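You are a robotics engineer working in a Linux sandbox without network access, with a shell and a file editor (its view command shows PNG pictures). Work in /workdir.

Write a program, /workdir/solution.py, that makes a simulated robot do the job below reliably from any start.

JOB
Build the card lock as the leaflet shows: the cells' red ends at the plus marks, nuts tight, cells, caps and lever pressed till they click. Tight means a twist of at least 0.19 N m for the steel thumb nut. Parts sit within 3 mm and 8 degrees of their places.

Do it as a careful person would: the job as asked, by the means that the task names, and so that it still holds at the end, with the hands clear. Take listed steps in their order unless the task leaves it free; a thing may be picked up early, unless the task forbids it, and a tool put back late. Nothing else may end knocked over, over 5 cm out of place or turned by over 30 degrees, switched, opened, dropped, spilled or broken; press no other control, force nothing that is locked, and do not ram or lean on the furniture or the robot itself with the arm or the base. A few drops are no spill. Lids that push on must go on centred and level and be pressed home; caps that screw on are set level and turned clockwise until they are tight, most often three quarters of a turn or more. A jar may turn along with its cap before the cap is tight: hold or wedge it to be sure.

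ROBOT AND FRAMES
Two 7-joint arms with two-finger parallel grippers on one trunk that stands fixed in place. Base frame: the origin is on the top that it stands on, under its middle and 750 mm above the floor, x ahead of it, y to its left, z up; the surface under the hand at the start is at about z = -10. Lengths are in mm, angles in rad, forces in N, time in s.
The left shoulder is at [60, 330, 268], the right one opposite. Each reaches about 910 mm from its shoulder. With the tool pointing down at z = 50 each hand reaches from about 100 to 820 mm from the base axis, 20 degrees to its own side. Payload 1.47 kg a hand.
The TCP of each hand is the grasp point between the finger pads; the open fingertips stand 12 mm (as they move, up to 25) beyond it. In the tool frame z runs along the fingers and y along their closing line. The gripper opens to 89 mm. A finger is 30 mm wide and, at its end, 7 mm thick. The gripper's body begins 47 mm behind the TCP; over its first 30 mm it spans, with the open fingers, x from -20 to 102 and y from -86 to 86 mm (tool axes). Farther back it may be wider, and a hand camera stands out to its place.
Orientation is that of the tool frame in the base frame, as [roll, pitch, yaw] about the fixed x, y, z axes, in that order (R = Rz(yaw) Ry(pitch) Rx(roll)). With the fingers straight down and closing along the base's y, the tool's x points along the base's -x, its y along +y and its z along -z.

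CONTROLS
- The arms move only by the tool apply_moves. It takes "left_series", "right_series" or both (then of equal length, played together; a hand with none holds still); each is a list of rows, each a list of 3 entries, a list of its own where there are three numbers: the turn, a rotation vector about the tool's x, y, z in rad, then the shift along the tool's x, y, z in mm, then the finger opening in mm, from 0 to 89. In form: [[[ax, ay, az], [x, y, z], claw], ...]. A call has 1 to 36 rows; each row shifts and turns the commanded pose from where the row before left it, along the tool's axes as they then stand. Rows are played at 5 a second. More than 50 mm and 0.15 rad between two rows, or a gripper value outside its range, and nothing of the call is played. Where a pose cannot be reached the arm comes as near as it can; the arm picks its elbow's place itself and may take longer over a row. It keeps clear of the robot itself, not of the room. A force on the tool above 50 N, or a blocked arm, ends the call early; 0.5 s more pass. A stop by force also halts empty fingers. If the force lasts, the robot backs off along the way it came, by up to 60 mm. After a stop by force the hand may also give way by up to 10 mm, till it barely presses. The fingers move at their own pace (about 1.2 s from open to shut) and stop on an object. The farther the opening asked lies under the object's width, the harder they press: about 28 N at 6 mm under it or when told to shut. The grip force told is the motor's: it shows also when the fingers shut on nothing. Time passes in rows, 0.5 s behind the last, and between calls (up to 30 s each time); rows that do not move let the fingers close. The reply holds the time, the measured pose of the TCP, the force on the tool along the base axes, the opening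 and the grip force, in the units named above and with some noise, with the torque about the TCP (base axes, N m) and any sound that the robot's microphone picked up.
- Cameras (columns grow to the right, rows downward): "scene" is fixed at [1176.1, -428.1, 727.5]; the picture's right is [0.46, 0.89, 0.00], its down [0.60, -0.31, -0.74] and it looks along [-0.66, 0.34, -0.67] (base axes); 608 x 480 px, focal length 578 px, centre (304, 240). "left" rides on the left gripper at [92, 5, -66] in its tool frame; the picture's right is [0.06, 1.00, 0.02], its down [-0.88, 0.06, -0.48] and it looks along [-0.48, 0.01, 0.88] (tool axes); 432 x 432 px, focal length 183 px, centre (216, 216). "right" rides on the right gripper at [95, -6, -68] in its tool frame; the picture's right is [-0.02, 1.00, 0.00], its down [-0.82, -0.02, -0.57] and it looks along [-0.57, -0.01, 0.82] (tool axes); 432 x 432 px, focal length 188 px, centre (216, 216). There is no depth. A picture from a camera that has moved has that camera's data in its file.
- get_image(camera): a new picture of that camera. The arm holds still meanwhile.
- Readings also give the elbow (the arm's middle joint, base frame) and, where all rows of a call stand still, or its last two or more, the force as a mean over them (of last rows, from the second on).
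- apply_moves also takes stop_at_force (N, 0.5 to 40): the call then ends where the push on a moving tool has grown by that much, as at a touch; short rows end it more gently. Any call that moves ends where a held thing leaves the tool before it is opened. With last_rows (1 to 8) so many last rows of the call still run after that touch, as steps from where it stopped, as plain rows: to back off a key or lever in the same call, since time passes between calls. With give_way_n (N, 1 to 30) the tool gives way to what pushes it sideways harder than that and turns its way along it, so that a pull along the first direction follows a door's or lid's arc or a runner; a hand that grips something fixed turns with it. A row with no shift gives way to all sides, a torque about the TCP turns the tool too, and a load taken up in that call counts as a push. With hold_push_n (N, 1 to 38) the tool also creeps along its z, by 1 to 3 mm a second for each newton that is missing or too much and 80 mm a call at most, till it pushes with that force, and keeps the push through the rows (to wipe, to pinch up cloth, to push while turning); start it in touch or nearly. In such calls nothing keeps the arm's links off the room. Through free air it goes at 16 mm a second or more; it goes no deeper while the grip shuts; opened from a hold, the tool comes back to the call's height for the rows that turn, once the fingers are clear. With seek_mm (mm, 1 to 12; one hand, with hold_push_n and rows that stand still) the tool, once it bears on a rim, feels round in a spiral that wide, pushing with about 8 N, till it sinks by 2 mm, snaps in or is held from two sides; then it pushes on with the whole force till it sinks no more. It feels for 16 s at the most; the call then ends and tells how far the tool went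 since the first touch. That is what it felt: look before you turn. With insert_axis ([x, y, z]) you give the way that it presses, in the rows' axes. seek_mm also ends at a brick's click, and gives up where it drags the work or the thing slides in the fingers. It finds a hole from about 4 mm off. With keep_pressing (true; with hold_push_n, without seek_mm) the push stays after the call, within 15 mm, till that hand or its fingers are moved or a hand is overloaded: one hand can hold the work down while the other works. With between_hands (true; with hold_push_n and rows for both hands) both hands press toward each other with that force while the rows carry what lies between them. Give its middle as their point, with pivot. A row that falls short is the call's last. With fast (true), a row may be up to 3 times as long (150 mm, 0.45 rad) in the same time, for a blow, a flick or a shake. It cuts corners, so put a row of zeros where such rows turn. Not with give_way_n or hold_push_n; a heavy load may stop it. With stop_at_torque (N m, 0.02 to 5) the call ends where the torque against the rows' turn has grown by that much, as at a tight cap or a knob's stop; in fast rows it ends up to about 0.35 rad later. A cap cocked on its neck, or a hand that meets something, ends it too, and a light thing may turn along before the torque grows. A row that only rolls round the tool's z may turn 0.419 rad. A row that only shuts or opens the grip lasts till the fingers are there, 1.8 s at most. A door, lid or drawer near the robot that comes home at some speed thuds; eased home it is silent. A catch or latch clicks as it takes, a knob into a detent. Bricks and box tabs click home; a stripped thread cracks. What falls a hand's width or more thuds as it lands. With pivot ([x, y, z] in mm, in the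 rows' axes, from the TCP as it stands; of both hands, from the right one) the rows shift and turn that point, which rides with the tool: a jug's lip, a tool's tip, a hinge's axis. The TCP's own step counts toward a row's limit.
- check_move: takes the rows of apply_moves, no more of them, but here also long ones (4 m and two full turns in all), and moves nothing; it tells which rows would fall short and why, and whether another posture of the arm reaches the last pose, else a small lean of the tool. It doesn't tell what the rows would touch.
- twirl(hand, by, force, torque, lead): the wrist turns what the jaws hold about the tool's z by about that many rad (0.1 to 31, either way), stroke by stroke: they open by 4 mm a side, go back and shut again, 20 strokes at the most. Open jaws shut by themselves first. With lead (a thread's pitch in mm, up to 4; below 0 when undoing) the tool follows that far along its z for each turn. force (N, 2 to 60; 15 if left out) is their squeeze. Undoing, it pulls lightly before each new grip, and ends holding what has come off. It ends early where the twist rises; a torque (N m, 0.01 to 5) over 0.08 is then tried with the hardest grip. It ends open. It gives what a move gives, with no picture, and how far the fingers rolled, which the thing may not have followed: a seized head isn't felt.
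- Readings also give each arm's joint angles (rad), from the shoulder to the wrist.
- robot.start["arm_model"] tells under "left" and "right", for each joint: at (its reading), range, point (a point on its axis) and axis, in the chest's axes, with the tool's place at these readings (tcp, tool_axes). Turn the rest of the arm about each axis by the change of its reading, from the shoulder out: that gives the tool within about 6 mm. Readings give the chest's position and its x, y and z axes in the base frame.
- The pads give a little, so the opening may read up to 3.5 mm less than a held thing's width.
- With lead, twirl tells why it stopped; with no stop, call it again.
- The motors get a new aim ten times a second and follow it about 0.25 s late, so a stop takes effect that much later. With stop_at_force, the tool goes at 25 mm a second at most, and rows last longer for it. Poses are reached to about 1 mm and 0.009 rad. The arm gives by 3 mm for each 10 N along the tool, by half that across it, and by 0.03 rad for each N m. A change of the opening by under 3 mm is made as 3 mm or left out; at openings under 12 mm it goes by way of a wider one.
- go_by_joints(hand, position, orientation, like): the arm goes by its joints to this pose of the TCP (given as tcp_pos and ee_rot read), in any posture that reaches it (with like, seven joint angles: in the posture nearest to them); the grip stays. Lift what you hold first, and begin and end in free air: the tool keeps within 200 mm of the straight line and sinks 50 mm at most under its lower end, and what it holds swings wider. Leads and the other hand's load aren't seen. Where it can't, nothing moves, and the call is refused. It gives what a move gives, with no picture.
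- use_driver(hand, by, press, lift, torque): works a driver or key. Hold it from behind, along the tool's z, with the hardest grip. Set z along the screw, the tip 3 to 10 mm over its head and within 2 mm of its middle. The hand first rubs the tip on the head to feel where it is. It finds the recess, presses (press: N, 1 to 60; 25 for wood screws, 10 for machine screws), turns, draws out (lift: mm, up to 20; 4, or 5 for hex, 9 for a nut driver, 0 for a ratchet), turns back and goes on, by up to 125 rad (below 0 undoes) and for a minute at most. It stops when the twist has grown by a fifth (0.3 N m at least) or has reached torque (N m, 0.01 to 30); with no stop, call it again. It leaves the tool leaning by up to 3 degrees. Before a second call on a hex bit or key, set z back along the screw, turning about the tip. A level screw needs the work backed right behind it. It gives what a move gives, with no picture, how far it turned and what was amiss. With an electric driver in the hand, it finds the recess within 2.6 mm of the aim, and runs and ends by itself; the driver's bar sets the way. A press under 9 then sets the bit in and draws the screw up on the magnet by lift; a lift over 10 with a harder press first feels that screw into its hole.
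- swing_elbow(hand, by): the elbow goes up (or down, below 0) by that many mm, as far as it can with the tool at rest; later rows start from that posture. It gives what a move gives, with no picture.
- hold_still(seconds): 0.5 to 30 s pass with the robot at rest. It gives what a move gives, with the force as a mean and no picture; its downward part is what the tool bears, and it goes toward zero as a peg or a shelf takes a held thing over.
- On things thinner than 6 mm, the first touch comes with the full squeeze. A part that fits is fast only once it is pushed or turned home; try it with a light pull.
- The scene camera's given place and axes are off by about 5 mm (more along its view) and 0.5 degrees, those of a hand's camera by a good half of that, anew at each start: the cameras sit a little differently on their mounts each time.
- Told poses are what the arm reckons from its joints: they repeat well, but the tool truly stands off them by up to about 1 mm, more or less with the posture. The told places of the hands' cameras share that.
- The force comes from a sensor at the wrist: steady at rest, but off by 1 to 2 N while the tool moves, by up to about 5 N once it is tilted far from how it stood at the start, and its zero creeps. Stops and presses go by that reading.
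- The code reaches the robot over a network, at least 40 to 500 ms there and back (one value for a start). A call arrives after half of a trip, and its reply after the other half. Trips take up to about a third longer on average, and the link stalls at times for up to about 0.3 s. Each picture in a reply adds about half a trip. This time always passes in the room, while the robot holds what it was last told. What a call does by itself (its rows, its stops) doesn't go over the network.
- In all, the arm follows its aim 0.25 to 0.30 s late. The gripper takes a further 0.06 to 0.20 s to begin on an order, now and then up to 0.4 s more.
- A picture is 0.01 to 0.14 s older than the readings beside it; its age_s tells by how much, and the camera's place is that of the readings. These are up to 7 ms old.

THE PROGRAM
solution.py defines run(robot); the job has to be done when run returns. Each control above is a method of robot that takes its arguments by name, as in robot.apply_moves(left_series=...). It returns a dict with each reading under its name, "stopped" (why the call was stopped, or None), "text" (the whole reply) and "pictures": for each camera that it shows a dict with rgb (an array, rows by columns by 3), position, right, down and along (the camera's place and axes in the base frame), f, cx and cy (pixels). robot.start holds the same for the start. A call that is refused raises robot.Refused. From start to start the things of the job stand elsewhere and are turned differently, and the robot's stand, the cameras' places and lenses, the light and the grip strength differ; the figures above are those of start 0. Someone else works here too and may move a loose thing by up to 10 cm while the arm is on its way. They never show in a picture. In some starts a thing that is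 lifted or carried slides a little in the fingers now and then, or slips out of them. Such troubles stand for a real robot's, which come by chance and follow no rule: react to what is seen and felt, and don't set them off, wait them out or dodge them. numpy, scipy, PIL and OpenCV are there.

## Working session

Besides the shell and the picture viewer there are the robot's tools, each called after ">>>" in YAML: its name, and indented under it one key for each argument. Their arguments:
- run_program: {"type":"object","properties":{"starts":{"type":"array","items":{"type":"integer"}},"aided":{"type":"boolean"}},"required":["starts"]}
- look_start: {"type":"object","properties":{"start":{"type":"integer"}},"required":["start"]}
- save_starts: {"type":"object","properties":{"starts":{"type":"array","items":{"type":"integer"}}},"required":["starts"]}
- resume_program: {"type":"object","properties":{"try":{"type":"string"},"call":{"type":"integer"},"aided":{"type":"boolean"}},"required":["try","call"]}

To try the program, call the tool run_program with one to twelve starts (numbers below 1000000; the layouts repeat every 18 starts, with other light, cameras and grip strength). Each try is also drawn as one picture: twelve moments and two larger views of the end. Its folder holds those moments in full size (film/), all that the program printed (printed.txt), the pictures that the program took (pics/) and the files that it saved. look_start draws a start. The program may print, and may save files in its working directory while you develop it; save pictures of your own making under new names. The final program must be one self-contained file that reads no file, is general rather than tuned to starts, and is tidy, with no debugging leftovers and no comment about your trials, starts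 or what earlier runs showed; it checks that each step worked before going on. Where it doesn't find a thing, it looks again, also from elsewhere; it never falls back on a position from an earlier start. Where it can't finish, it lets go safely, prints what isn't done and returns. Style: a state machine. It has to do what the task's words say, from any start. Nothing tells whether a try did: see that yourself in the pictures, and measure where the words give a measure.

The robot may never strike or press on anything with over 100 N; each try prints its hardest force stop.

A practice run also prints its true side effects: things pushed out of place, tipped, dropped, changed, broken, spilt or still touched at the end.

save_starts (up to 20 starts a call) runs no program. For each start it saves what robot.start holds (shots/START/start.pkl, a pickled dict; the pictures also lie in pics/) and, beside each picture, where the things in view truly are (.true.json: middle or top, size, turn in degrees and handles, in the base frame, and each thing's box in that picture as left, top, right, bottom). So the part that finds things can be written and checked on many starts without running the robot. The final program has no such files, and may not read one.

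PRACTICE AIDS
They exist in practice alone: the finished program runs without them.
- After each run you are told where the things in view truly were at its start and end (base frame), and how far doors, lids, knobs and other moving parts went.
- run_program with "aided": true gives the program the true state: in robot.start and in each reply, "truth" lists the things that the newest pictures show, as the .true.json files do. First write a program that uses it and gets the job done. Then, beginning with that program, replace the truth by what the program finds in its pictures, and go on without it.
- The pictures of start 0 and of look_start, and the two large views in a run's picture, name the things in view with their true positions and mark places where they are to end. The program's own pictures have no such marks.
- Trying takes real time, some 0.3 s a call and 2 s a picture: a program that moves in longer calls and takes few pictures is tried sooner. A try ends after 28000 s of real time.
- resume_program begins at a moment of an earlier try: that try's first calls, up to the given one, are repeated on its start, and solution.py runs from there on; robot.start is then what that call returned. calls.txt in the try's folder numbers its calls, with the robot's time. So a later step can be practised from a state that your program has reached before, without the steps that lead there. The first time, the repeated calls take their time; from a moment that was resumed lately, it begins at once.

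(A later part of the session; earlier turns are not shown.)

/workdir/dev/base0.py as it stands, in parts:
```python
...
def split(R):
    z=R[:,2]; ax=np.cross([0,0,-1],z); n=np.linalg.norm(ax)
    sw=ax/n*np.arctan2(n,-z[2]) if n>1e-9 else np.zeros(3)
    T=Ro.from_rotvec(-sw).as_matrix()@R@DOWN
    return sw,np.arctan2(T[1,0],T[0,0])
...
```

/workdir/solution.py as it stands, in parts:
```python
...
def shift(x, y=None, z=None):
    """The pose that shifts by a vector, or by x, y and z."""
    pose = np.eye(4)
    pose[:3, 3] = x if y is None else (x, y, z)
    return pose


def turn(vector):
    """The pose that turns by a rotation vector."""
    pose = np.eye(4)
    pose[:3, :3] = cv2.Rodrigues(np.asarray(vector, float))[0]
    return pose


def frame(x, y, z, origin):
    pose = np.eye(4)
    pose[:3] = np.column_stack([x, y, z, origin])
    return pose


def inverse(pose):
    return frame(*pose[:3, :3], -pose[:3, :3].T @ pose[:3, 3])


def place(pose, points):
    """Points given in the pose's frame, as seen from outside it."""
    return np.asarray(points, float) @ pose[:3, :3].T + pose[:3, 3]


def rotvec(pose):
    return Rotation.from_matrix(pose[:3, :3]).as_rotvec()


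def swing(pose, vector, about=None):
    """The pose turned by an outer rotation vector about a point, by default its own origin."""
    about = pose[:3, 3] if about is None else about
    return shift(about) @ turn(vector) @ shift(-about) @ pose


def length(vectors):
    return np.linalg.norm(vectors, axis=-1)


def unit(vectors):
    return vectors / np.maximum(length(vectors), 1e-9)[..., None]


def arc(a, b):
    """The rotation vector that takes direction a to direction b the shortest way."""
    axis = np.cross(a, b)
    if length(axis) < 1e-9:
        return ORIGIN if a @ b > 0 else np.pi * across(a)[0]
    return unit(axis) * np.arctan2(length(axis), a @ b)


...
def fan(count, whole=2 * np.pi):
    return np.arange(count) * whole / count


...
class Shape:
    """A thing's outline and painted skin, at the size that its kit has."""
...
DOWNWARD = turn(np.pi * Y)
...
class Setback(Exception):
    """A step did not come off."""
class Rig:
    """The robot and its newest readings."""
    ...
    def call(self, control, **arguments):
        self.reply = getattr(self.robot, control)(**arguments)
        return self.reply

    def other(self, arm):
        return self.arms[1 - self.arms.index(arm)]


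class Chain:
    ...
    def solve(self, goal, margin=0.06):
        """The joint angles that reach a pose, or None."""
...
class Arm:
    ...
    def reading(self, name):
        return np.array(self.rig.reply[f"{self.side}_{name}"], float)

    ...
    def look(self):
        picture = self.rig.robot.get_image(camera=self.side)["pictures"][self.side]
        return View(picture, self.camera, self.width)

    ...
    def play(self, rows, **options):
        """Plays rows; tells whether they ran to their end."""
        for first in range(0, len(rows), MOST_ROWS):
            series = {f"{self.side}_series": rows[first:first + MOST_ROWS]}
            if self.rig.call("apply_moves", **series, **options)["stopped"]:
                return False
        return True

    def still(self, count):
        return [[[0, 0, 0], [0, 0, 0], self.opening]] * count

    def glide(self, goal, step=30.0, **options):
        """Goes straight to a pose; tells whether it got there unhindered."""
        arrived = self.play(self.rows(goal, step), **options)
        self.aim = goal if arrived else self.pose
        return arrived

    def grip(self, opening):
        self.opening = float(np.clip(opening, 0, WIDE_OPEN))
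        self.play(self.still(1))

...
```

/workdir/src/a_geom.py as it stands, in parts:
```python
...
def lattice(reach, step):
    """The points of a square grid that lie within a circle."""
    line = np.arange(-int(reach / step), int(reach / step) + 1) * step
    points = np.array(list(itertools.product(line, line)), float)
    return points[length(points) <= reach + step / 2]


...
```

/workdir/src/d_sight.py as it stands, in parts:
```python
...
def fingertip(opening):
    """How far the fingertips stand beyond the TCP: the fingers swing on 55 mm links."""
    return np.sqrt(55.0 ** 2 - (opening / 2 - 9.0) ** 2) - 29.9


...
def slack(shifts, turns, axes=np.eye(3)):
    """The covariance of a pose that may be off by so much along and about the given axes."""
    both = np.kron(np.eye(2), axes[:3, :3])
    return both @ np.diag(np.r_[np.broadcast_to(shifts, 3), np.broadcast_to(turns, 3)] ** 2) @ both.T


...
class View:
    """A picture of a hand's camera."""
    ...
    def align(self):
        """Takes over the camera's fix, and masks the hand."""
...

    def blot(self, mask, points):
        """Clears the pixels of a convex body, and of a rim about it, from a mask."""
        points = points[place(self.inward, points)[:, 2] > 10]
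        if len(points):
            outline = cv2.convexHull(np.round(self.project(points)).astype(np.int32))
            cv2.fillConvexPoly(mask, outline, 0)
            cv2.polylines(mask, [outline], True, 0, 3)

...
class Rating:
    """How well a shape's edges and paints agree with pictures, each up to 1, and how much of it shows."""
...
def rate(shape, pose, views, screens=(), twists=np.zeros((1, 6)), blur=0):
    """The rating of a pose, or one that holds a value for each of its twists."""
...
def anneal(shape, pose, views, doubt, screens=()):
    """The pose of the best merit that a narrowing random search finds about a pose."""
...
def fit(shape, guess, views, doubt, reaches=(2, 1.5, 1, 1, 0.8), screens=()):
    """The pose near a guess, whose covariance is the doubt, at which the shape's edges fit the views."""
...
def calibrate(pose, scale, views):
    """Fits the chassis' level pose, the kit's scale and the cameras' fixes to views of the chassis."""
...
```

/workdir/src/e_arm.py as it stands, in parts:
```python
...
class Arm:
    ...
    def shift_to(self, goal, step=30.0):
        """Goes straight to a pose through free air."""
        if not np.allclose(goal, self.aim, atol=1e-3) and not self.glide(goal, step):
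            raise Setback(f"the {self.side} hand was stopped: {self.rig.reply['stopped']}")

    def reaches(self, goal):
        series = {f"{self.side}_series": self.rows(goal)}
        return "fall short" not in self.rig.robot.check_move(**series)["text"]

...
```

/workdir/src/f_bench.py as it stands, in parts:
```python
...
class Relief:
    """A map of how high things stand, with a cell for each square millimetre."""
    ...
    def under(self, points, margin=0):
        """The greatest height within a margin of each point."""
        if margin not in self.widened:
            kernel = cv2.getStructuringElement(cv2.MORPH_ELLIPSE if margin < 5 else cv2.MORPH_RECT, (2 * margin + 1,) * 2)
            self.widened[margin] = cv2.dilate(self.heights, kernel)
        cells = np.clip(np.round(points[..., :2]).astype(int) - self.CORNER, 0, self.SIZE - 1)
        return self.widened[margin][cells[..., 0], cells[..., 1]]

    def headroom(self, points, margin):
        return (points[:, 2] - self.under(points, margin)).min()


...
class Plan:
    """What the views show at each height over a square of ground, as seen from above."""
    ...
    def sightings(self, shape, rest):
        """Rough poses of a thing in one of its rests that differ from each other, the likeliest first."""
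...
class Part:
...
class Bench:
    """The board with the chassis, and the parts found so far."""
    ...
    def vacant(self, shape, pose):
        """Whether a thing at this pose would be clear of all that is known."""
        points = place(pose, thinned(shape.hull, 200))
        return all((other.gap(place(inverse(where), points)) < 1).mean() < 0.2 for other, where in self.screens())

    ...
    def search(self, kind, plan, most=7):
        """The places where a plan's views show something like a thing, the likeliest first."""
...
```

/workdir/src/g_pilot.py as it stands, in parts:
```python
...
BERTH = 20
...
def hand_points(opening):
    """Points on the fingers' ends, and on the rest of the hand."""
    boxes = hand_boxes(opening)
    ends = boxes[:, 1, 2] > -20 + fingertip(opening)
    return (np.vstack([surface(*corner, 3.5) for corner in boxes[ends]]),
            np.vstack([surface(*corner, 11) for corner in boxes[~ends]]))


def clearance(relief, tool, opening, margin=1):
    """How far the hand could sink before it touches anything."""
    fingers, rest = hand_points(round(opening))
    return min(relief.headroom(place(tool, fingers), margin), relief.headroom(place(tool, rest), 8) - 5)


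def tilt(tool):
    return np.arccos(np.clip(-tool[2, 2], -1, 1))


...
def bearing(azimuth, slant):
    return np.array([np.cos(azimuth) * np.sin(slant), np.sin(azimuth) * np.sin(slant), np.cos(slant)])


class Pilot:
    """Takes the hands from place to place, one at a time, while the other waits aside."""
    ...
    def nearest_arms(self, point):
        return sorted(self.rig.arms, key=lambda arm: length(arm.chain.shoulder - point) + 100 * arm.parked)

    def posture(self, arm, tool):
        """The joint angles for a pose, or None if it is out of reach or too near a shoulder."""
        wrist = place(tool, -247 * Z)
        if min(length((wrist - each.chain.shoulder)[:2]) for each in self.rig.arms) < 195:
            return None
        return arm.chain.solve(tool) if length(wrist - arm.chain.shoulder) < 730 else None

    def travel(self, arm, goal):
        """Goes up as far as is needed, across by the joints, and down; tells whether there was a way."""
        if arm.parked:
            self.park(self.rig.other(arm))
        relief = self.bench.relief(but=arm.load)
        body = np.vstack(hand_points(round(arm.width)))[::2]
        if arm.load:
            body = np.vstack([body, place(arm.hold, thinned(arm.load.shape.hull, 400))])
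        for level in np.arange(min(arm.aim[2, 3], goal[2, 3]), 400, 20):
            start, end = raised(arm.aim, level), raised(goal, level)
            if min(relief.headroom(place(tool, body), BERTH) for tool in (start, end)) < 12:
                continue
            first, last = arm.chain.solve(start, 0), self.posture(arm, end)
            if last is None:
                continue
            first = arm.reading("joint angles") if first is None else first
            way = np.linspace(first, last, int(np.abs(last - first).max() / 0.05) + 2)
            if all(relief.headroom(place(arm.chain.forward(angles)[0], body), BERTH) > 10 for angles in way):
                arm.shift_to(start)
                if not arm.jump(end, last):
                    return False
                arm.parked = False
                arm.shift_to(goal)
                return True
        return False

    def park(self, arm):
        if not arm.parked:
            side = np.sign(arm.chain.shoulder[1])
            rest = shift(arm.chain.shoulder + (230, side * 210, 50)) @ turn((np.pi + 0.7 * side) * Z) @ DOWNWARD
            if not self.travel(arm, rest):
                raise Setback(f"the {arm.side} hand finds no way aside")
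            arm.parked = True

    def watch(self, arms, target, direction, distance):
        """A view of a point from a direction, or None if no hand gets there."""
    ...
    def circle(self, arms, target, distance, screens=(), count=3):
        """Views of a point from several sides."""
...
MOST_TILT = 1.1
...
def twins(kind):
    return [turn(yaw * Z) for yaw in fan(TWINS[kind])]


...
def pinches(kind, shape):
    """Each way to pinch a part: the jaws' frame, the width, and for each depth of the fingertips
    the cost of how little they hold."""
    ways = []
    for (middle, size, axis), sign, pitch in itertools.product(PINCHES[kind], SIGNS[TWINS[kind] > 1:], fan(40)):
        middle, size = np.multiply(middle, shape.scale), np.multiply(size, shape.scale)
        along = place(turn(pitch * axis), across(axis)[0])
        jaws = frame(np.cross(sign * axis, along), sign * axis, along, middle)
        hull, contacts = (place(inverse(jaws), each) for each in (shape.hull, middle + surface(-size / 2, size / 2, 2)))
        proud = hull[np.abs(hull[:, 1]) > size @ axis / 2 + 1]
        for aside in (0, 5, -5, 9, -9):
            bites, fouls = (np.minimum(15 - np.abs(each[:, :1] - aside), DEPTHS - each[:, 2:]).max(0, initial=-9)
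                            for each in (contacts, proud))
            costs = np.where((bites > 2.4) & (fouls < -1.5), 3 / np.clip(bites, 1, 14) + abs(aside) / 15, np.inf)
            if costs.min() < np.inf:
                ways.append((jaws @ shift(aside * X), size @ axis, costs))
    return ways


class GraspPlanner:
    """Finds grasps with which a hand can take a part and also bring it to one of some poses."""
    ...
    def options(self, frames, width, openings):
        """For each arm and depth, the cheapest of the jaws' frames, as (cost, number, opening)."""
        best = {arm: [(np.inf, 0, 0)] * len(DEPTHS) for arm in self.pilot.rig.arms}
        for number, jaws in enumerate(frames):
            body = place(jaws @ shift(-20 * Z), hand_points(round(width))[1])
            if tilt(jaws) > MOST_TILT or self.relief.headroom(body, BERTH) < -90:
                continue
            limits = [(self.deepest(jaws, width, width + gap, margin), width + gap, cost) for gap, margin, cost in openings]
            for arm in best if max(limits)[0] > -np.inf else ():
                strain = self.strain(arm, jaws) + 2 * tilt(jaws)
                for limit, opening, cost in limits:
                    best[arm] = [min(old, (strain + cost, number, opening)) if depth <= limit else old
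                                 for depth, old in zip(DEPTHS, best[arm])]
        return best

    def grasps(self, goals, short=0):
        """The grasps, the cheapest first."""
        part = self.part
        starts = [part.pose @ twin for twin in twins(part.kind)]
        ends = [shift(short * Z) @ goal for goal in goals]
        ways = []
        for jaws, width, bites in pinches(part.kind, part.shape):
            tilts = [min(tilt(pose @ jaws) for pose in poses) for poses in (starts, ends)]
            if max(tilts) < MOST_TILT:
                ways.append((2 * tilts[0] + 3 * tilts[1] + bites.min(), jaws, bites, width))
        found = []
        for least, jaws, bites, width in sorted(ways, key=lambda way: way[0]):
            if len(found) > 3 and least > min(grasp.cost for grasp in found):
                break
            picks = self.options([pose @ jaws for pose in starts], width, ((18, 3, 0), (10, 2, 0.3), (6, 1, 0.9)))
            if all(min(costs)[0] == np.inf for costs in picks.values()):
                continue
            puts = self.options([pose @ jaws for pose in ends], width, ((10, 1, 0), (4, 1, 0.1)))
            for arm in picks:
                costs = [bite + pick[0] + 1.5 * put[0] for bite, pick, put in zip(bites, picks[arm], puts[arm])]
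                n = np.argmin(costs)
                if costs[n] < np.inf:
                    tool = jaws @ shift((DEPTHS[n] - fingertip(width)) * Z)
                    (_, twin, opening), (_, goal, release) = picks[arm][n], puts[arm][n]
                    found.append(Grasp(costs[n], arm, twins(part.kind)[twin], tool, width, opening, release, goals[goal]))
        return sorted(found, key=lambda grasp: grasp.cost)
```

```bash
cd /workdir && python - <<'E'
s=open('src/g_pilot.py').read()
s=s.replace('''                ways.append((jaws @ shift(aside * X), size @ axis, costs))
''','''                ways += [(jaws @ shift(aside * X) @ turn(roll * X), size @ axis, costs + 3 * abs(roll))
                         for roll in (0, 0.2, -0.2)]
''')
a=s.index('    def posture('); b=s.index('    def travel')
s=s[:a]+'''    def may_reach(self, arm, tool):
        """Whether the wrist would be neither too far off nor too near a shoulder."""
        wrist = place(tool, -247 * Z)
        return (length(wrist - arm.chain.shoulder) < 730
                and all(length((wrist - each.chain.shoulder)[:2]) > 195 for each in self.rig.arms))

    def posture(self, arm, tool):
        return arm.chain.solve(tool) if self.may_reach(arm, tool) else None

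'''+s[b:]
s=s.replace('''            body = place(jaws @ shift(-20 * Z), hand_points(round(width))[1])
            if tilt(jaws) > MOST_TILT or self.relief.headroom(body, BERTH) < -90:
                continue
''','''            tool = jaws @ shift(-20 * Z)
            if (tilt(tool) > MOST_TILT or not any(self.pilot.may_reach(arm, tool) for arm in best)
                    or self.relief.headroom(place(tool, hand_points(round(width))[1]), BERTH) < -90):
                continue
''')
open('src/g_pilot.py','w').write(s)

s=open('src/f_bench.py').read()
s=s.rstrip()+'''

    def anchor(self, view):
        """Shifts a view so that the chassis shows where it is known to be."""
        screens = [(part.shape, part.pose) for part in self.parts]
        seen = fit(self.shapes["chassis"], self.pose, [view], slack(0.4, 0.001), screens=screens)
        view.move(self.pose @ inverse(seen))

    def seat(self, step):
        return self.pose @ shift(np.multiply(step.seat, self.scale))

    def free_spots(self, part):
        """Points on the board, each with the room that is free about it."""
        free = np.abs(self.relief(but=part).heights - self.pose[2, 3]) < 1
        room = Relief(cv2.distanceTransform(free.astype(np.uint8), cv2.DIST_L2, 3))
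        grid = lattice(380, 15)
        spots = place(self.pose, np.c_[grid, np.zeros(len(grid))])
        return spots, room.under(spots)


'''
open('src/f_bench.py','w').write(s)
s=open('src/d_sight.py').read()
s=s.replace('''    def blot(self, mask''','''    def move(self, change):
        self.told, self.tool = change @ self.told, change @ self.tool
        self.align()

    def blot(self, mask''')
open('src/d_sight.py','w').write(s+'\n')
E
cat > src/h_job.py <<'E'
# ---------------------------------------------------------------------------
# The job
# ---------------------------------------------------------------------------

USUAL_SCALE = 0.96
LIKELY, CERTAIN = 0.22, 0.36
SEARCH_ORDER = (("cover", "circuit", "cassette", "cap", "cell", "motor", "lens"), ("lever", "nut", "spindle"))
MOST_SETBACKS = 4


def settled(part):
    """The part's pose; a cell's is rolled so that its z points up."""
    if part.kind != "cell":
        return part.pose
    axis = part.pose[:3, 0]
    side = unit(np.cross(Z, axis))
    return frame(axis, side, np.cross(axis, side), part.pose[:3, 3])


class Job:
    """A state machine: each state is a method that returns the next one."""

    def __init__(self, robot):
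        self.rig = Rig(robot)
        self.steps = list(LEAFLET)
        self.views = [View(robot.start["pictures"][arm.side], arm.camera, arm.width) for arm in self.rig.arms]
        self.bench = self.pilot = self.part = self.grasp = None
        self.direct = False
        self.setbacks = 0

    def run(self, state=None):
        state = state or self.find_chassis
        while state:
            enter(self, state)
            try:
                state = state()
            except (Setback, self.rig.robot.Refused) as setback:
                print("Setback:", setback)
                self.setbacks += 1
                state = self.recover if self.setbacks <= MOST_SETBACKS else None

    @property
    def step(self):
        return self.steps[0]

    @property
    def arm(self):
        return self.grasp.arm

    def set_up(self, pose, scale):
        columns = [arm.chain.shoulder[:2] for arm in self.rig.arms] + [(0, 0)]
        self.bench = Bench(pose, scale, columns)
        self.pilot = Pilot(self.rig, self.bench)

    def overview(self, height):
        """Views of the whole board and the table about it."""
        stations = place(self.bench.pose, [(x, y, 0) for n, x in enumerate((-270, -90, 90, 270))
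                                           for y in (-230, -90, 50)[::SIGNS[n % 2]]])
        views = []
        for arm in sorted(self.rig.arms, key=lambda arm: arm.parked):
            for station in stations:
                if length(station - arm.chain.shoulder) <= length(station - self.rig.other(arm).chain.shoulder):
                    for slant in (0, 0.3, 0.6):
                        view = self.pilot.watch([arm], station, unit(Z + slant * unit(self.bench.pose[:3, 3] - station)), height)
                        if view:
                            views.append(view)
                            break
        return views

    def find_chassis(self):
        shape = Shape(SOLIDS["chassis"], USUAL_SCALE)
        pose = next(Plan(self.views, (450, 0), 450, Relief(2.0), []).sightings(shape, RESTS["chassis"][0]))
        self.set_up(pose, USUAL_SCALE)
        self.pilot.park(self.rig.arms[1])
        middle = place(pose, PLATE_TOP * Z)
        for arm in self.rig.arms:
            heading = np.arctan2(*(middle - arm.chain.shoulder)[1::-1])
            for yaw, slant, lean in ((-0.5, 0.35, 0), (-1.8, 0, 0.4), (-3.1, 0.6, -0.3), (-4.5, 0.3, 0), (-5.7, 0, 0.4)):
                eye = middle + 200 * bearing(heading + yaw + np.pi, slant)
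                tool = shift(eye) @ turn((heading + yaw) * Z) @ DOWNWARD @ turn(lean * Y) @ shift(-arm.camera.mount[:3, 3])
                if self.pilot.travel(arm, tool):
                    self.views.append(arm.look())
        for doubt in (slack((5, 5, 6), (1e-4, 1e-4, 0.03)), slack(2, (1e-4, 1e-4, 0.01))):
            pose = anneal(shape, pose, self.views[::2], doubt)
        self.views += self.overview(210)
        self.set_up(*calibrate(pose, USUAL_SCALE, self.views))
        log("chassis", self.bench.pose[:3, 3], self.bench.scale, rate(self.bench.shapes["chassis"], self.bench.pose, self.views[2:8]))
        return self.take_stock

    def survey(self):
        self.views = self.overview(170)
        self.bench.parts = [part for part in self.bench.parts if part.built_in]
        return self.take_stock

    def take_stock(self):
        for kinds in SEARCH_ORDER:
            plan = self.bench.plan(self.views)
            for kind in kinds:
                wanted = sum(step.kind == kind for step in self.steps)
                for part in self.bench.search(kind, plan) if wanted else ():
                    if wanted and part.rating.merit > LIKELY and self.bench.vacant(part.shape, part.pose):
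                        self.bench.parts.append(part)
                        note(self, "found", part)
                        wanted -= 1
        return self.locate

    def locate(self):
        bench, kind = self.bench, self.step.kind
        loose = [part for part in bench.parts if part.kind == kind and not part.built_in]
        if not loose:
            raise Setback(f"no {kind} is seen")
        guess = max(loose, key=lambda part: (part is self.part, part.rating.merit))
        views = self.pilot.circle(self.pilot.nearest_arms(guess.middle), guess.middle, 120 + 0.7 * guess.shape.radius,
                                  bench.screens(but=guess))
        bench.parts.remove(guess)
        for reach in (20, 130):
            found = bench.search(kind, bench.plan(views, guess.middle, guess.shape.radius + reach), 4)
            for part in found[:3]:
                note(self, f"close {reach}", part)
            if found and found[0].rating.merit > CERTAIN:
                self.part = found[0]
                bench.parts.append(self.part)
                self.views = views
                return self.choose_grasp if length(self.part.middle - guess.middle) < 30 else self.locate
        raise Setback(f"the {kind} is not where it was seen")

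    def interim_poses(self, planner):
        """Poses on a free spot of the board from which the part can be taken to its seat."""
        part = self.part
        spots, room = self.bench.free_spots(part)
        reach = np.min([np.abs(length((spots - arm.chain.shoulder)[:, :2]) - 400) for arm in self.rig.arms], axis=0)
        near = np.min([length((spots - arm.chain.shoulder)[:, :2]) for arm in self.rig.arms], axis=0)
        spot = spots[np.argmax(np.minimum(room, part.shape.radius + 45) - 0.05 * reach + 0.3 * np.minimum(near, 300)
                               - 0.02 * length(spots - part.middle))]
        poses = []
        for tip, _ in RESTS[part.kind][:2 if part.kind == "lever" else 1]:
            for yaw in fan(12):
                pose = shift(spot) @ turn(yaw * Z) @ turn(tip) @ shift(-part.shape.middle)
                pose = shift((spot[2] - place(pose, part.shape.hull)[:, 2].min()) * Z) @ pose
                if planner.relief.headroom(place(pose, part.shape.hull), 3) > -1:
                    poses.append(pose)
        if part.kind == "lever":
            costs = [min((grasp.cost for grasp in planner.grasps(pose, self.seats(), self.step.short)), default=np.inf)
                     for pose in poses]
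            log(spot, np.array(costs))
            poses = [pose for pose, cost in zip(poses, costs) if cost < min(costs) + 0.5]
        return poses

    def seats(self):
        return [self.bench.seat(self.step) @ twin for twin in twins(self.step.kind)]

    def choose_grasp(self):
        part = self.part
        part.pose = settled(part)
        planner = GraspPlanner(self.pilot, part)
        for self.direct in (True, False):
            goals, short = (self.seats(), self.step.short) if self.direct else (self.interim_poses(planner), 2)
            for self.grasp in planner.grasps(part.pose, goals, short)[:6]:
                tool = part.pose @ self.grasp.twin @ self.grasp.tool
                log("grasp", self.direct, self.arm.side, f"{self.grasp.cost:.2f} tilt {tilt(tool):.2f}", place(self.grasp.tool, fingertip(self.grasp.width) * Z), self.grasp.opening, self.grasp.release)
                if self.pilot.travel(self.arm, tool @ shift(-40 * Z)) and self.arm.reaches(tool):
                    part.pose = part.pose @ self.grasp.twin
                    return self.pick
        raise Setback(f"no grasp on the {part.kind}")

    def pick(self):
        arm, part, grasp = self.arm, self.part, self.grasp
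        screens = self.bench.screens(but=part)
        view = arm.look()
        rating = rate(part.shape, part.pose, [view], screens)
        pose = fit(part.shape, part.pose, [view], slack((0.5, 0.5, 0.2), 0.003), screens=screens)
        log("pregrasp", pose[:3, 3] - part.pose[:3, 3], rating, rate(part.shape, pose, [view], screens))
        part.pose = pose
        if rate(part.shape, pose, [view], screens).edges < LIKELY:
            return self.locate
        arm.grip(grasp.opening)
        if not arm.glide(part.pose @ grasp.tool, 4, stop_at_force=5):
            log("touch at", (inverse(part.pose @ grasp.tool) @ arm.pose)[:3, 3])
            if length(arm.pose[:3, 3] - (part.pose @ grasp.tool)[:3, 3]) > 3:
                raise Setback(f"the fingers met something on their way to the {part.kind}")
        arm.grip(0)
        log("width", arm.width, grasp.width, arm.reading("grip_force"), arm.reading("ft_force"))
        if not -4.5 < arm.width - grasp.width < 3:
            raise Setback(f"the fingers missed the {part.kind}")
        arm.load, arm.hold = part, inverse(arm.pose) @ part.pose
        arm.shift_to(shift(20 * Z) @ arm.aim, 10)
        self.check_hold()
        return self.insert if self.direct else self.set_down

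    def check_hold(self):
        """Looks how the part sits in the hand, and gives the view."""
        arm, part = self.arm, self.part
        if arm.width < self.grasp.width - 5:
            raise Setback(f"the {part.kind} has left the hand")
        view = arm.look()
        doubt = slack((0.5, 0.5, 0.5), 0.03, view.tool)
        part.pose = fit(part.shape, view.tool @ arm.hold, [view], doubt)
        hold = inverse(view.tool) @ part.pose
        log("hold", place(hold, part.shape.middle) - place(arm.hold, part.shape.middle), rotvec(hold @ inverse(arm.hold)) * 57.3, rate(part.shape, part.pose, [view]))
        arm.hold = hold
        return view

    def hover(self, goal):
        arm, part = self.arm, self.part
        relief = self.bench.relief(but=part)
        body = np.vstack([part.shape.hull, place(inverse(arm.hold), hand_points(round(arm.width))[0])])
        height = 6 - relief.headroom(place(goal, body), 3)
        if not self.pilot.travel(arm, shift(height * Z) @ goal @ inverse(arm.hold)):
            raise Setback(f"no way for the {part.kind}")
        return height

    def let_go(self):
        arm = self.arm
        self.part.pose = arm.pose @ arm.hold
        arm.grip(self.grasp.release)
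        arm.load = None
        arm.shift_to(arm.aim @ shift(-35 * Z), 12)

    def set_down(self):
        self.hover(self.grasp.goal)
        self.check_hold()
        self.arm.glide(self.grasp.goal @ inverse(self.arm.hold), 2, stop_at_force=3)
        self.let_go()
        return self.locate

    def insert(self):
        arm, step, goal = self.arm, self.step, self.grasp.goal
        height = self.hover(goal)
        view = self.check_hold()
        told = view.tool
        self.bench.anchor(view)
        error = told @ inverse(view.tool)
        log("anchor", place(error, goal[:3, 3]) - goal[:3, 3], rotvec(error) * 57.3, "aim err", told[:3, 3] - arm.aim[:3, 3])
        home = error @ goal @ inverse(arm.hold)
        arm.shift_to(shift((height - 3) * Z) @ home)
        lowest = max(-1.0, 0.5 - clearance(self.bench.relief(but=self.part), home, arm.width))
        arm.glide(shift(lowest * Z) @ home, 1.5, stop_at_force=4)
        log("lowered", lowest, place(inverse(goal), arm.pose[:3, 3]) - place(inverse(goal), home[:3, 3]), arm.reading("ft_force"), heard(self))
        if step.fastening == "thread":
            return self.tighten
        if arm.pose[2, 3] - home[2, 3] > max(lowest, step.short) + 2:
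            arm.play(arm.still(10), hold_push_n=12, seek_mm=3, insert_axis=(-arm.aim[2, :3]).tolist())
            arm.aim = arm.pose
            log("sought", place(inverse(goal), arm.pose[:3, 3]) - place(inverse(goal), home[:3, 3]), heard(self))
        self.let_go()
        return self.press if step.fastening else self.inspect

    def press(self):
        arm, part = self.arm, self.part
        self.look_over()
        arm.grip(0)
        top = place(self.bench.seat(self.step), part.shape.high[2] * Z)
        level = swing(arm.aim, arc(arm.aim[:3, 2], -Z))
        for yaw in (0, 1.5, -1.5, 3):
            home = swing(shift(top + fingertip(0) * Z - level[:3, 3]) @ level, yaw * Z)
            if self.pilot.travel(arm, shift((self.step.short + 12) * Z) @ home):
                break
        arm.glide(shift(-3 * Z) @ home, 2, stop_at_force=3)
        log("touch", arm.pose[:3, 3] - home[:3, 3], arm.reading("ft_force"), heard(self))
        for force in (15, 26, 38):
            arm.play(arm.still(10), hold_push_n=force)
            log("push", arm.pose[:3, 3] - home[:3, 3], arm.reading("ft_force"), heard(self))
        arm.play([[[0, 0, 0], [0, 0, -15], 0]] * 2)
        arm.aim = arm.pose
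        return self.inspect

    def tighten(self):
        arm = self.arm
        for _ in range(6):
            reply = self.rig.call("twirl", hand=arm.side, by=31, force=15, torque=0.3, lead=1.0)
            log("twirl", (arm.pose @ arm.hold)[:3, 3] - self.grasp.goal[:3, 3], heard(self))
            arm.look()
            note(self, "nut", self.part)
            if reply["stopped"]:
                break
        arm.aim, arm.opening = arm.pose, arm.width
        self.let_go()
        return self.inspect

    def look_over(self):
        bench, part, seat = self.bench, self.part, self.bench.seat(self.step)
        views = self.pilot.circle([self.arm], part.middle, 120 + 0.7 * part.shape.radius, count=2)
        for view in views:
            bench.anchor(view)
        screens = [(bench.shapes["chassis"], bench.pose)] + bench.screens(but=part)
        doubt = slack(1.5, 1.5 / part.shape.radius)
        part.pose = fit(part.shape, anneal(part.shape, part.pose, views, doubt, screens), views, doubt, screens=screens)
        part.rating = rate(part.shape, part.pose, views, screens)
        offset = inverse(seat) @ part.pose
        log("SEAT", part.kind, offset[:3, 3], rotvec(offset) * 57.3, part.rating)
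        note(self, "seat", part)

    def inspect(self):
        self.look_over()
        self.part.built_in = True
        self.steps.pop(0)
        self.setbacks = 0
        return self.locate if self.steps else self.finish

    def recover(self):
        for arm in self.rig.arms:
            if not arm.parked:
                arm.grip(arm.width + 10)
                arm.load = None
                arm.play([[[0, 0, 0], [0, 0, -15], arm.opening]] * 2)
                arm.aim = arm.pose
        return self.survey

    def finish(self):
        for arm in self.rig.arms:
            self.pilot.park(arm)
        return None


def run(robot):
    Job(robot).run()
E
cat > dev/tail.py <<'E'


# ---- dev tail
import pickle,time,traceback,base64,zlib
np.set_printoptions(precision=2,suppress=True,linewidth=200)
NAMES={'lock cell':'cell','reader circuit':'circuit','clutch motor':'motor','spring cassette':'cassette','square spindle':'spindle','bronze lock cover':'cover','steel thumb nut':'nut','round reader cap':'cap','green signal lens':'lens','door lever':'lever','lock chassis':'chassis'}
G=dict(calls=0,truth=[],views=[],states=[],t0=time.process_time(),pic=0)
Rating.__repr__=lambda r:f'<m{r.merit:.2f} e{r.edges:.2f} p{r.paints:.2f} s{r.share:.2f}>'
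def log(*a): print('   ',*[f'{x:.2f}' if isinstance(x,(float,np.floating)) else x for x in a],flush=True)
def heard(job):
    return ' ; '.join(l for l in job.rig.reply['text'].split('\n') if l and not l.startswith(('left_','right_','chest','time_s','left joints','right joints','truth')))[:400]
def note(job,tag,p):
    T=[t for t in G['truth'] if NAMES.get(t['name'])==p.kind]; o=''
    if T:
        t=min(T,key=lambda t:length(t['centre']-p.middle)); o=f"err {(p.middle-t['centre']).round(1)} tilt {t['tilt']} yaw {t['yaw']}"
    log(tag,p.kind,p.middle.round(1),'z',p.pose[:3,2],p.rating,o)
def freeze(job,name):
    b=job.bench; g=job.grasp
    return dict(name=name,call=G['calls'],nview=len(G['views']),left=len(job.steps),pose=b.pose,scale=b.scale,
        parts=[(p.kind,p.pose,p.rating and (p.rating.edges,p.rating.paints,p.rating.share),p.built_in,p is job.part) for p in b.parts],
        arms=[(a.camera.fix,a.camera.casts[:20],a.parked,a.aim,a.opening) for a in job.rig.arms])
def enter(job,state):
    print(f"[{G['calls']} t{job.rig.reply['time_s']:.0f} cpu{time.process_time()-G['t0']:.0f} v{len(G['views'])}]",state.__name__,job.steps[0].kind if job.steps else '',flush=True)
    if job.bench: G['states'].append(freeze(job,state.__name__))
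    if STOP and STOP(job,state.__name__): raise KeyboardInterrupt
class Proxy:
    def __init__(s,r): s.r=r; s.start=r.start; s.Refused=r.Refused
    def __getattr__(s,n):
        def f(**k):
            G['calls']+=1
            try: r=getattr(s.r,n)(**k)
            except s.Refused as e: log('refused',n,str(e)[:80]); raise
            if r.get('truth'): G['truth']=r['truth']
            if 'sound' in r['text'] or 'microphone' in r['text']: log('SOUND',G['calls'],[l for l in r['text'].split('\n') if 'sound' in l or 'microphone' in l])
            return r
        return f
_init=View.__init__
def _vi(s,picture,camera,opening):
    _init(s,picture,camera,opening); s.n=len(G['views'])
    G['views'].append(dict({k:v for k,v in picture.items() if k!='rgb'},png=cv2.imencode('.png',np.asarray(picture['rgb'],np.uint8))[1],mount=camera.mount,opening=opening,truth=G['truth']))
View.__init__=_vi
STOP=None; RESUME=None
def run(robot):
    p=Proxy(robot); state=None
    if RESUME:
        start,st=pickle.loads(zlib.decompress(base64.b64decode(RESUME)))
        for c in start['pictures'].values(): c['rgb']=np.full((432,432,3),128,np.uint8)
        p.start=start; job=Job(p); job.rig.reply=robot.start; job.set_up(st['pose'],st['scale']); job.steps=job.steps[len(job.steps)-st['left']:]; G['calls']=st['call']
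        for k,T,r,b,cur in st['parts']:
            job.bench.parts.append(Part(k,job.bench.shapes[k],T,r and Rating(*r),b))
            if cur: job.part=job.bench.parts[-1]
        for a,x in zip(job.rig.arms,st['arms']): a.camera.fix,a.camera.casts,a.parked,a.aim,a.opening=x
        state=getattr(job,st['name'])
    else: job=Job(p)
    try: job.run(state)
    except KeyboardInterrupt: pass
    except Exception: traceback.print_exc(file=__import__('sys').stdout)
    start={k:v for k,v in p.start.items() if k not in('pictures','text','truth')}
    start['pictures']={c:{k:v for k,v in d.items() if k!='rgb'} for c,d in p.start['pictures'].items()}
    if job.bench: G['states'].append(freeze(job,'end'))
    pickle.dump(dict(start=start,views=G['views'],states=G['states']),open('log.pkl','wb'))
    print('END left',len(job.steps),'t',job.rig.reply['time_s'])
E
cat > mk.py <<'E'
# usage: mk.py [stop=EXPR] [resume=RUN:CALL]
import sys,glob,pickle,zlib,base64
s=''.join(open(f).read() for f in sorted(glob.glob('/workdir/src/*.py')))+open('/workdir/dev/tail.py').read()
for a in sys.argv[1:]:
    k,v=a.split('=',1)
    if k=='stop': s+=f'STOP=lambda job,name: {v}\n'
    if k=='add': s+=open(v).read()
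    if k=='resume':
        r,c=v.split(':'); d=pickle.load(open(f'/workdir/runs/{r}/log.pkl','rb')); st=[x for x in d['states'] if x['call']==int(c) and x['name']=='locate'][0]
        s+=f'RESUME={base64.b64encode(zlib.compress(pickle.dumps((d["start"],st))))!r}\n'
open('/workdir/solution.py','w').write(s); compile(s,'s','exec')
E
python mk.py; head -20 runs/011_start7/calls.txt | cut -c1-150; df -h /workdir | tail -1
```

```text
1 3.7 s go_by_joints
2 7.4 s go_by_joints
3 7.5 s check_move
4 8.5 s go_by_joints
5 8.6 s check_move
6 9.6 s go_by_joints
7 9.7 s check_move
8 10.8 s go_by_joints
9 10.8 s check_move
10 13.5 s go_by_joints
11 13.6 s check_move
12 14.5 s go_by_joints
13 14.7 s check_move
14 15.7 s go_by_joints
15 15.9 s check_move
16 17.0 s go_by_joints
17 17.1 s check_move
18 21.4 s go_by_joints
19 21.5 s check_move
20 22.5 s go_by_joints
/dev/vda        252G  1.9G   80G   3% /
```

```bash
cd /workdir && python - <<'E'
s=open('src/g_pilot.py').read()
s=s.replace("def grasps(self, goals, short=0):","def grasps(self, start, goals, short):").replace("starts = [part.pose @ twin","starts = [start @ twin")
open('src/g_pilot.py','w').write(s)
E
python mk.py
```

```text
(no output)
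```

>>> run_program:
  starts: [17]
  aided: true

```text
start 17: the simulator could not run this start; take another
```

```bash
cd /workdir && ls -t runs | head -3 && ls -la runs/$(ls -t runs | head -1) && wc solution.py && OMP_NUM_THREADS=1 python -c "
import time;t=time.time();import solution;print('import ok',time.time()-t, len(solution.ATTITUDES))"
```

```text
012_start17
011_start7
010_start1
total 568
drwxr-xr-x  4 agent agent   4096 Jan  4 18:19 .
drwxr-xr-x 24 agent agent   4096 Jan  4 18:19 ..
drwxr-xr-x  2 agent agent 253952 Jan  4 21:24 .link
drwxr-xr-x  2 agent agent  69632 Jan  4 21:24 pics
-rw-r--r--  1 agent agent 151188 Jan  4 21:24 printed.txt
-rw-r--r--  1 agent agent  82708 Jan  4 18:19 solution.py
 1739  9468 82708 solution.py
import ok 0.7150957584381104 252
```

```bash
cd /workdir && head -90 runs/012_start17/printed.txt | cut -c1-220; echo ...; tail -8 runs/012_start17/printed.txt | cut -c1-200; ls runs/012_start17/pics | wc -l
```

```text
[0 t0 cpu0 v2] find_chassis cell
    chassis [408.03 -38.     2.71] 0.97 <m0.46 e0.45 p0.86 s1.01>
[47 t84 cpu13 v24] take_stock cell
    found cover [190.  -68.8  15.3] z [-0.18  0.02  0.98] <m0.57 e0.62 p0.90 s0.78> err [0.  0.2 0.3] tilt 11 yaw -85.0
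    found circuit [ 315.1 -315.7   10.4] z [-0.  0.  1.] <m0.49 e0.51 p0.89 s0.88> err [0.1 0.3 0.4] tilt 0 yaw 30.0
    found cassette [ 389.8 -228.    10.2] z [-0.01 -0.01  1.  ] <m0.65 e0.64 p0.93 s1.00> err [0.8 0.  0.2] tilt 0 yaw 41.0
    found cap [305.6 332.1  -2.1] z [-0.01  0.01  1.  ] <m0.51 e0.51 p0.76 s1.00> err [0.6 0.1 0.9] tilt 0 yaw 125.0
    found cell [498.3 163.4   9.3] z [-0.17  0.04  0.99] <m0.50 e0.50 p0.77 s1.00> err [0.3 1.4 0.3] tilt 15 yaw -95.0
    found cell [440.9 166.9   8.9] z [-0.11  0.    0.99] <m0.49 e0.49 p0.75 s1.01> err [-0.1 -1.1 -0.1] tilt 15 yaw 82.0
    found cell [465.8 237.6   9.5] z [ 0.01 -0.01  1.  ] <m0.47 e0.47 p0.85 s0.98> err [ 0.8 -1.4  0.5] tilt 15 yaw 83.0
    found cell [525.6 234.8  10.4] z [-0.11  0.03  0.99] <m0.41 e0.41 p0.79 s0.98> err [ 0.6 -1.2  1.4] tilt 15 yaw 90.0
    found motor [497.9   2.8  13.6] z [ 0.   -0.01  1.  ] <m0.49 e0.49 p0.77 s1.01> err [-0.1 -0.2  0.6] tilt 0 yaw -63.0
    found lens [332.8 226.4  10. ] z [-0. -0.  1.] <m0.58 e0.58 p0.97 s0.98> err [ 0.8 -0.6  1. ] tilt 0 yaw 63.0
    found lever [ 255.  -273.9   24.5] z [-0.    0.02  1.  ] <m0.50 e0.52 p0.95 s0.87> err [ 0.   0.1 -0.5] tilt 0 yaw -5.0
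    found nut [370.4 208.2   9.5] z [-0.    0.01  1.  ] <m0.54 e0.53 p0.95 s1.01> err [ 0.4  0.2 -0.5] tilt 0 yaw 106.0
    found nut [431.5 294.4   9.6] z [ 0.01 -0.02  1.  ] <m0.48 e0.47 p0.95 s1.03> err [ 0.5  0.4 -0.4] tilt 0 yaw -9.0
    found spindle [ 420.8 -335.5   27.5] z [-0.    0.01  1.  ] <m0.51 e0.51 p0.73 s0.99> err [ 0.8 -0.5  0.5] tilt 0 yaw -24.0
[47 t84 cpu59 v24] locate cell
    close 20 cell [497.9 163.1   9.5] z [0.07 0.01 1.  ] <m0.49 e0.49 p0.88 s0.96> err [-0.1  1.1  0.5] tilt 15 yaw -95.0
    close 20 cell [499.1 176.2   9.2] z [ 0. -0.  1.] <m0.32 e0.37 p0.53 s0.97> err [ 1.1 14.2  0.2] tilt 15 yaw -95.0
    close 20 cell [494.2 129.4  10.7] z [-0.1   0.08  0.99] <m0.14 e0.28 p0.24 s1.03> err [ -3.8 -32.6   1.7] tilt 15 yaw -95.0
[53 t127 cpu60 v27] choose_grasp cell
    grasp True right 0.96 tilt 0.01 [ 0.   0.  -3.5] 32.11 24.11
[56 t134 cpu60 v27] pick cell
    pregrasp [ 0.4   0.31 -0.04] <m0.52 e0.51 p0.80 s1.00> <m0.55 e0.55 p0.82 s1.00>
    width 13.60 14.11 27.9 [0.2 0.2 0.4]
    hold [ 0.11 -0.28  0.39] [-0.    1.35  0.42] <m0.31 e0.47 p0.61 s0.41>
[62 t142 cpu60 v29] insert cell
    hold [ 0.02 -0.02  0.06] [-0.01 -0.24 -0.66] <m0.23 e0.35 p0.61 s0.41>
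    anchor [-0.17  0.17 -0.18] [-0.02  0.02 -0.01] aim err [-0.25  0.27 -0.33]
    lowered 3.54 [-0.73 -0.14  5.88] [0.1 0.3 3.3] 
[70 t152 cpu60 v30] press cell
    SEAT cell [-0.59 -0.1   5.67] [ 0.6  -0.69 -0.1 ] <m0.49 e0.49 p0.80 s0.97>
    seat cell [403.7  56.2  49.2] z [-0.01  0.01  1.  ] <m0.49 e0.49 p0.80 s0.97> err [0.7 0.2 0.2] tilt 15 yaw -96.0
    touch [ 0.38 -0.31  5.18] [0.  0.2 0. ] stopped in row 8 (right hand): the force on the tool changed by as much as was asked; the commanded pose now lies on the row's line, as far along as the tool got
    push [ 0.78  0.39 -0.72] [-3.5 -4.9 14.2] heard: snap
    push [ 0.88  0.59 -0.82] [-7.9 -9.9 25.9] 
    push [ 1.08  0.79 -0.92] [-12.2 -14.5  38. ] 
[86 t178 cpu61 v32] inspect cell
    SEAT cell [-0.61  0.37 -0.31] [ 2.86 -0.14  0.2 ] <m0.51 e0.52 p0.75 s0.94>
    seat cell [404.1  56.2  43.2] z [-0.05  0.01  1.  ] <m0.51 e0.52 p0.75 s0.94> err [0.1 0.2 0.2] tilt 15 yaw -95.0
[93 t188 cpu62 v34] locate cell
    close 20 cell [440.9 166.8   9.4] z [-0.04  0.01  1.  ] <m0.51 e0.51 p0.81 s0.99> err [-0.1 -1.2  0.4] tilt 15 yaw 82.0
    close 20 cell [438.9 153.9   9.1] z [ 0.08 -0.02  1.  ] <m0.31 e0.37 p0.51 s1.00> err [ -2.1 -14.1   0.1] tilt 15 yaw 82.0
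    close 20 cell [445.3 200.5   9.4] z [-0.06  0.    1.  ] <m0.13 e0.26 p0.28 s0.89> err [ 4.3 32.5  0.4] tilt 15 yaw 82.0
[102 t200 cpu63 v37] choose_grasp cell
    grasp True right 1.04 tilt 0.00 [ 0.   0.  -3.5] 32.11 18.11
[105 t208 cpu63 v37] pick cell
    pregrasp [-0.02  0.49 -0.03] <m0.49 e0.49 p0.73 s1.00> <m0.52 e0.52 p0.70 s1.00>
    width 13.60 14.11 28.2 [0.8 0.  0. ]
    hold [-0.01  0.07  0.03] [-0.   -0.07  0.38] <m0.30 e0.51 p0.43 s0.42>
[111 t216 cpu63 v39] insert cell
    hold [ 0.12 -0.1   0.08] [-0.    0.75 -0.48] <m0.28 e0.49 p0.39 s0.43>
    anchor [ 0.03 -0.25 -0.68] [-0.01 -0.02 -0.03] aim err [-0.1  -0.32 -0.12]
    lowered 3.50 [-0.67  0.31  5.9 ] [-0.1  0.6  2.6] 
[119 t229 cpu64 v40] press cell
    SEAT cell [-0.54  0.21  5.33] [0.27 0.82 0.16] <m0.51 e0.53 p0.83 s0.92>
    seat cell [430.   53.7  48.8] z [-0.01 -0.01  1.  ] <m0.51 e0.53 p0.83 s0.92> err [-0.   0.7 -0.2] tilt 15 yaw -95.0
    touch [-0.31  0.53  4.98] [ 0.1 -0.3  0.3] stopped in row 8 (right hand): the force on the tool changed by as much as was asked; the commanded pose now lies on the row's line, as far along as the tool got
    push [ 0.59  0.83 -0.52] [-4.8 -4.4 14.7] heard: snap
    push [ 1.89  2.03 -0.82] [-6.7 -7.8 25.7] 
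    push [ 5.49  2.53 -1.42] [ -6.4 -11.   37.1] 
[135 t256 cpu64 v42] inspect cell
    SEAT cell [-0.62  0.1  -0.11] [ 1.44  0.02 -0.39] <m0.50 e0.52 p0.72 s0.89>
    seat cell [429.9  53.8  43.4] z [-0.02  0.    1.  ] <m0.50 e0.52 p0.72 s0.89> err [-0.1  0.8  0.4] tilt 13 yaw -96.0
[142 t266 cpu65 v44] locate cell
    close 20 cell [465.7 238.1   9.6] z [-0.13  0.01  0.99] <m0.52 e0.51 p0.84 s0.99> err [-0.3 -0.9  0.6] tilt 15 yaw 83.0
    close 20 cell [464.1 225.2   9.4] z [ 0.12 -0.03  0.99] <m0.30 e0.36 p0.52 s0.99> err [ -1.9 -13.8   0.4] tilt 15 yaw 83.0
    close 20 cell [469.2 271.7  10. ] z [-0.06 -0.01  1.  ] <m0.18 e0.31 p0.27 s0.97> err [ 3.2 32.7  1. ] tilt 15 yaw 83.0
[149 t278 cpu66 v47] choose_grasp cell
    grasp True left 1.02 tilt 0.01 [ 0.   0.  -3.5] 32.11 24.11
[151 t281 cpu66 v47] pick cell
    pregrasp [-0.1  -0.49 -0.06] <m0.52 e0.52 p0.87 s1.00> <m0.53 e0.53 p0.86 s1.00>
    width 13.60 14.11 28.3 [ 0.5 -0.1  0. ]
    hold [0.17 0.08 0.17] [ 0.   -0.42 -0.68] <m0.29 e0.40 p0.73 s0.42>
[157 t289 cpu67 v49] insert cell
    hold [-0.08 -0.1  -0.01] [ 0.   -0.37 -0.47] <m0.24 e0.35 p0.71 s0.41>
    anchor [0.3  0.66 0.17] [ 0.08 -0.02 -0.01] aim err [0.4  0.16 0.29]
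    lowered 3.41 [-0.78  0.38  5.42] [ 0.3  0.2 -0.3] stopped in row 7 (left hand): the force on the tool changed by as much as was asked; the commanded pose now lies on the row's line, as far along as the tool got
[165 t303 cpu67 v50] press cell
    SEAT cell [-0.73  0.84  5.86] [ 0.41  0.61 -0.68] <m0.45 e0.45 p0.85 s1.01>
    seat cell [399.6   2.4  49.4] z [-0.01 -0.01  1.  ] <m0.45 e0.45 p0.85 s1.01> err [0.6 0.4 0.4] tilt 15 yaw -96.0
    touch [0.74 0.28 4.28] [0.4 0.3 0.2] stopped in row 9 (left hand): the force on the tool changed by as much as was asked; the commanded pose now lies on the row's line, as far along as the tool got
    push [ 2.94 -0.32 -1.12] [-0.9  4.7 15.8] heard: snap
    push [ 3.44 -0.52 -1.22] [-4.3  7.9 24.7] 
    push [ 3.54 -0.62 -1.22] [-9.  12.3 37.3] 
[179 t337 cpu68 v52] inspect cell
    SEAT cell [-0.85  0.41  0.08] [ 2.85  0.22 -0.95] <m0.41 e0.42 p0.87 s0.91>
    seat cell [399.1   2.5  43.6] z [-0.05  0.    1.  ] <m0.41 e0.42 p0.87 s0.91> err [0.1 0.5 0.6] tilt 14 yaw -96.0
[185 t353 cpu68 v54] locate cell
...
[4405 t9884 cpu4005 v1033] set_down nut
    hold [0.02 0.14 0.05] [-0.16  0.2  -0.  ] <m0.46 e0.57 p0.95 s0.58>
[4412 t9891 cpu4005 v1034] locate nut
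    close 20 nut [307.9  16.6   9.6] z [-0.01 -0.01  1.  ] <m0.43 e0.43 p0.95 s0.98> err [-0.1 -0.4 -0.4] tilt 0 yaw -42.0
    close 20 nut [308.1  19.8  12.3] z [-0.21 -0.64  0.74] <m0.25 e0.24 p0.92 s1.04> err [0.1 2.8 2.3] tilt 0 yaw -42.0
    close 20 nut [309.4  17.7  10.9] z [ 0.    0.01 -1.  ] <m0.23 e0.22 p0.90 s1.46> err [1.4 0.7 0.9] tilt 0 yaw -42.0
[4421 t9906 cpu4007 v1037] choose_grasp nut
    grasp False right 0.45 tilt 0.01 [0.   0.   2.15] 42.94 34.94
2076
```

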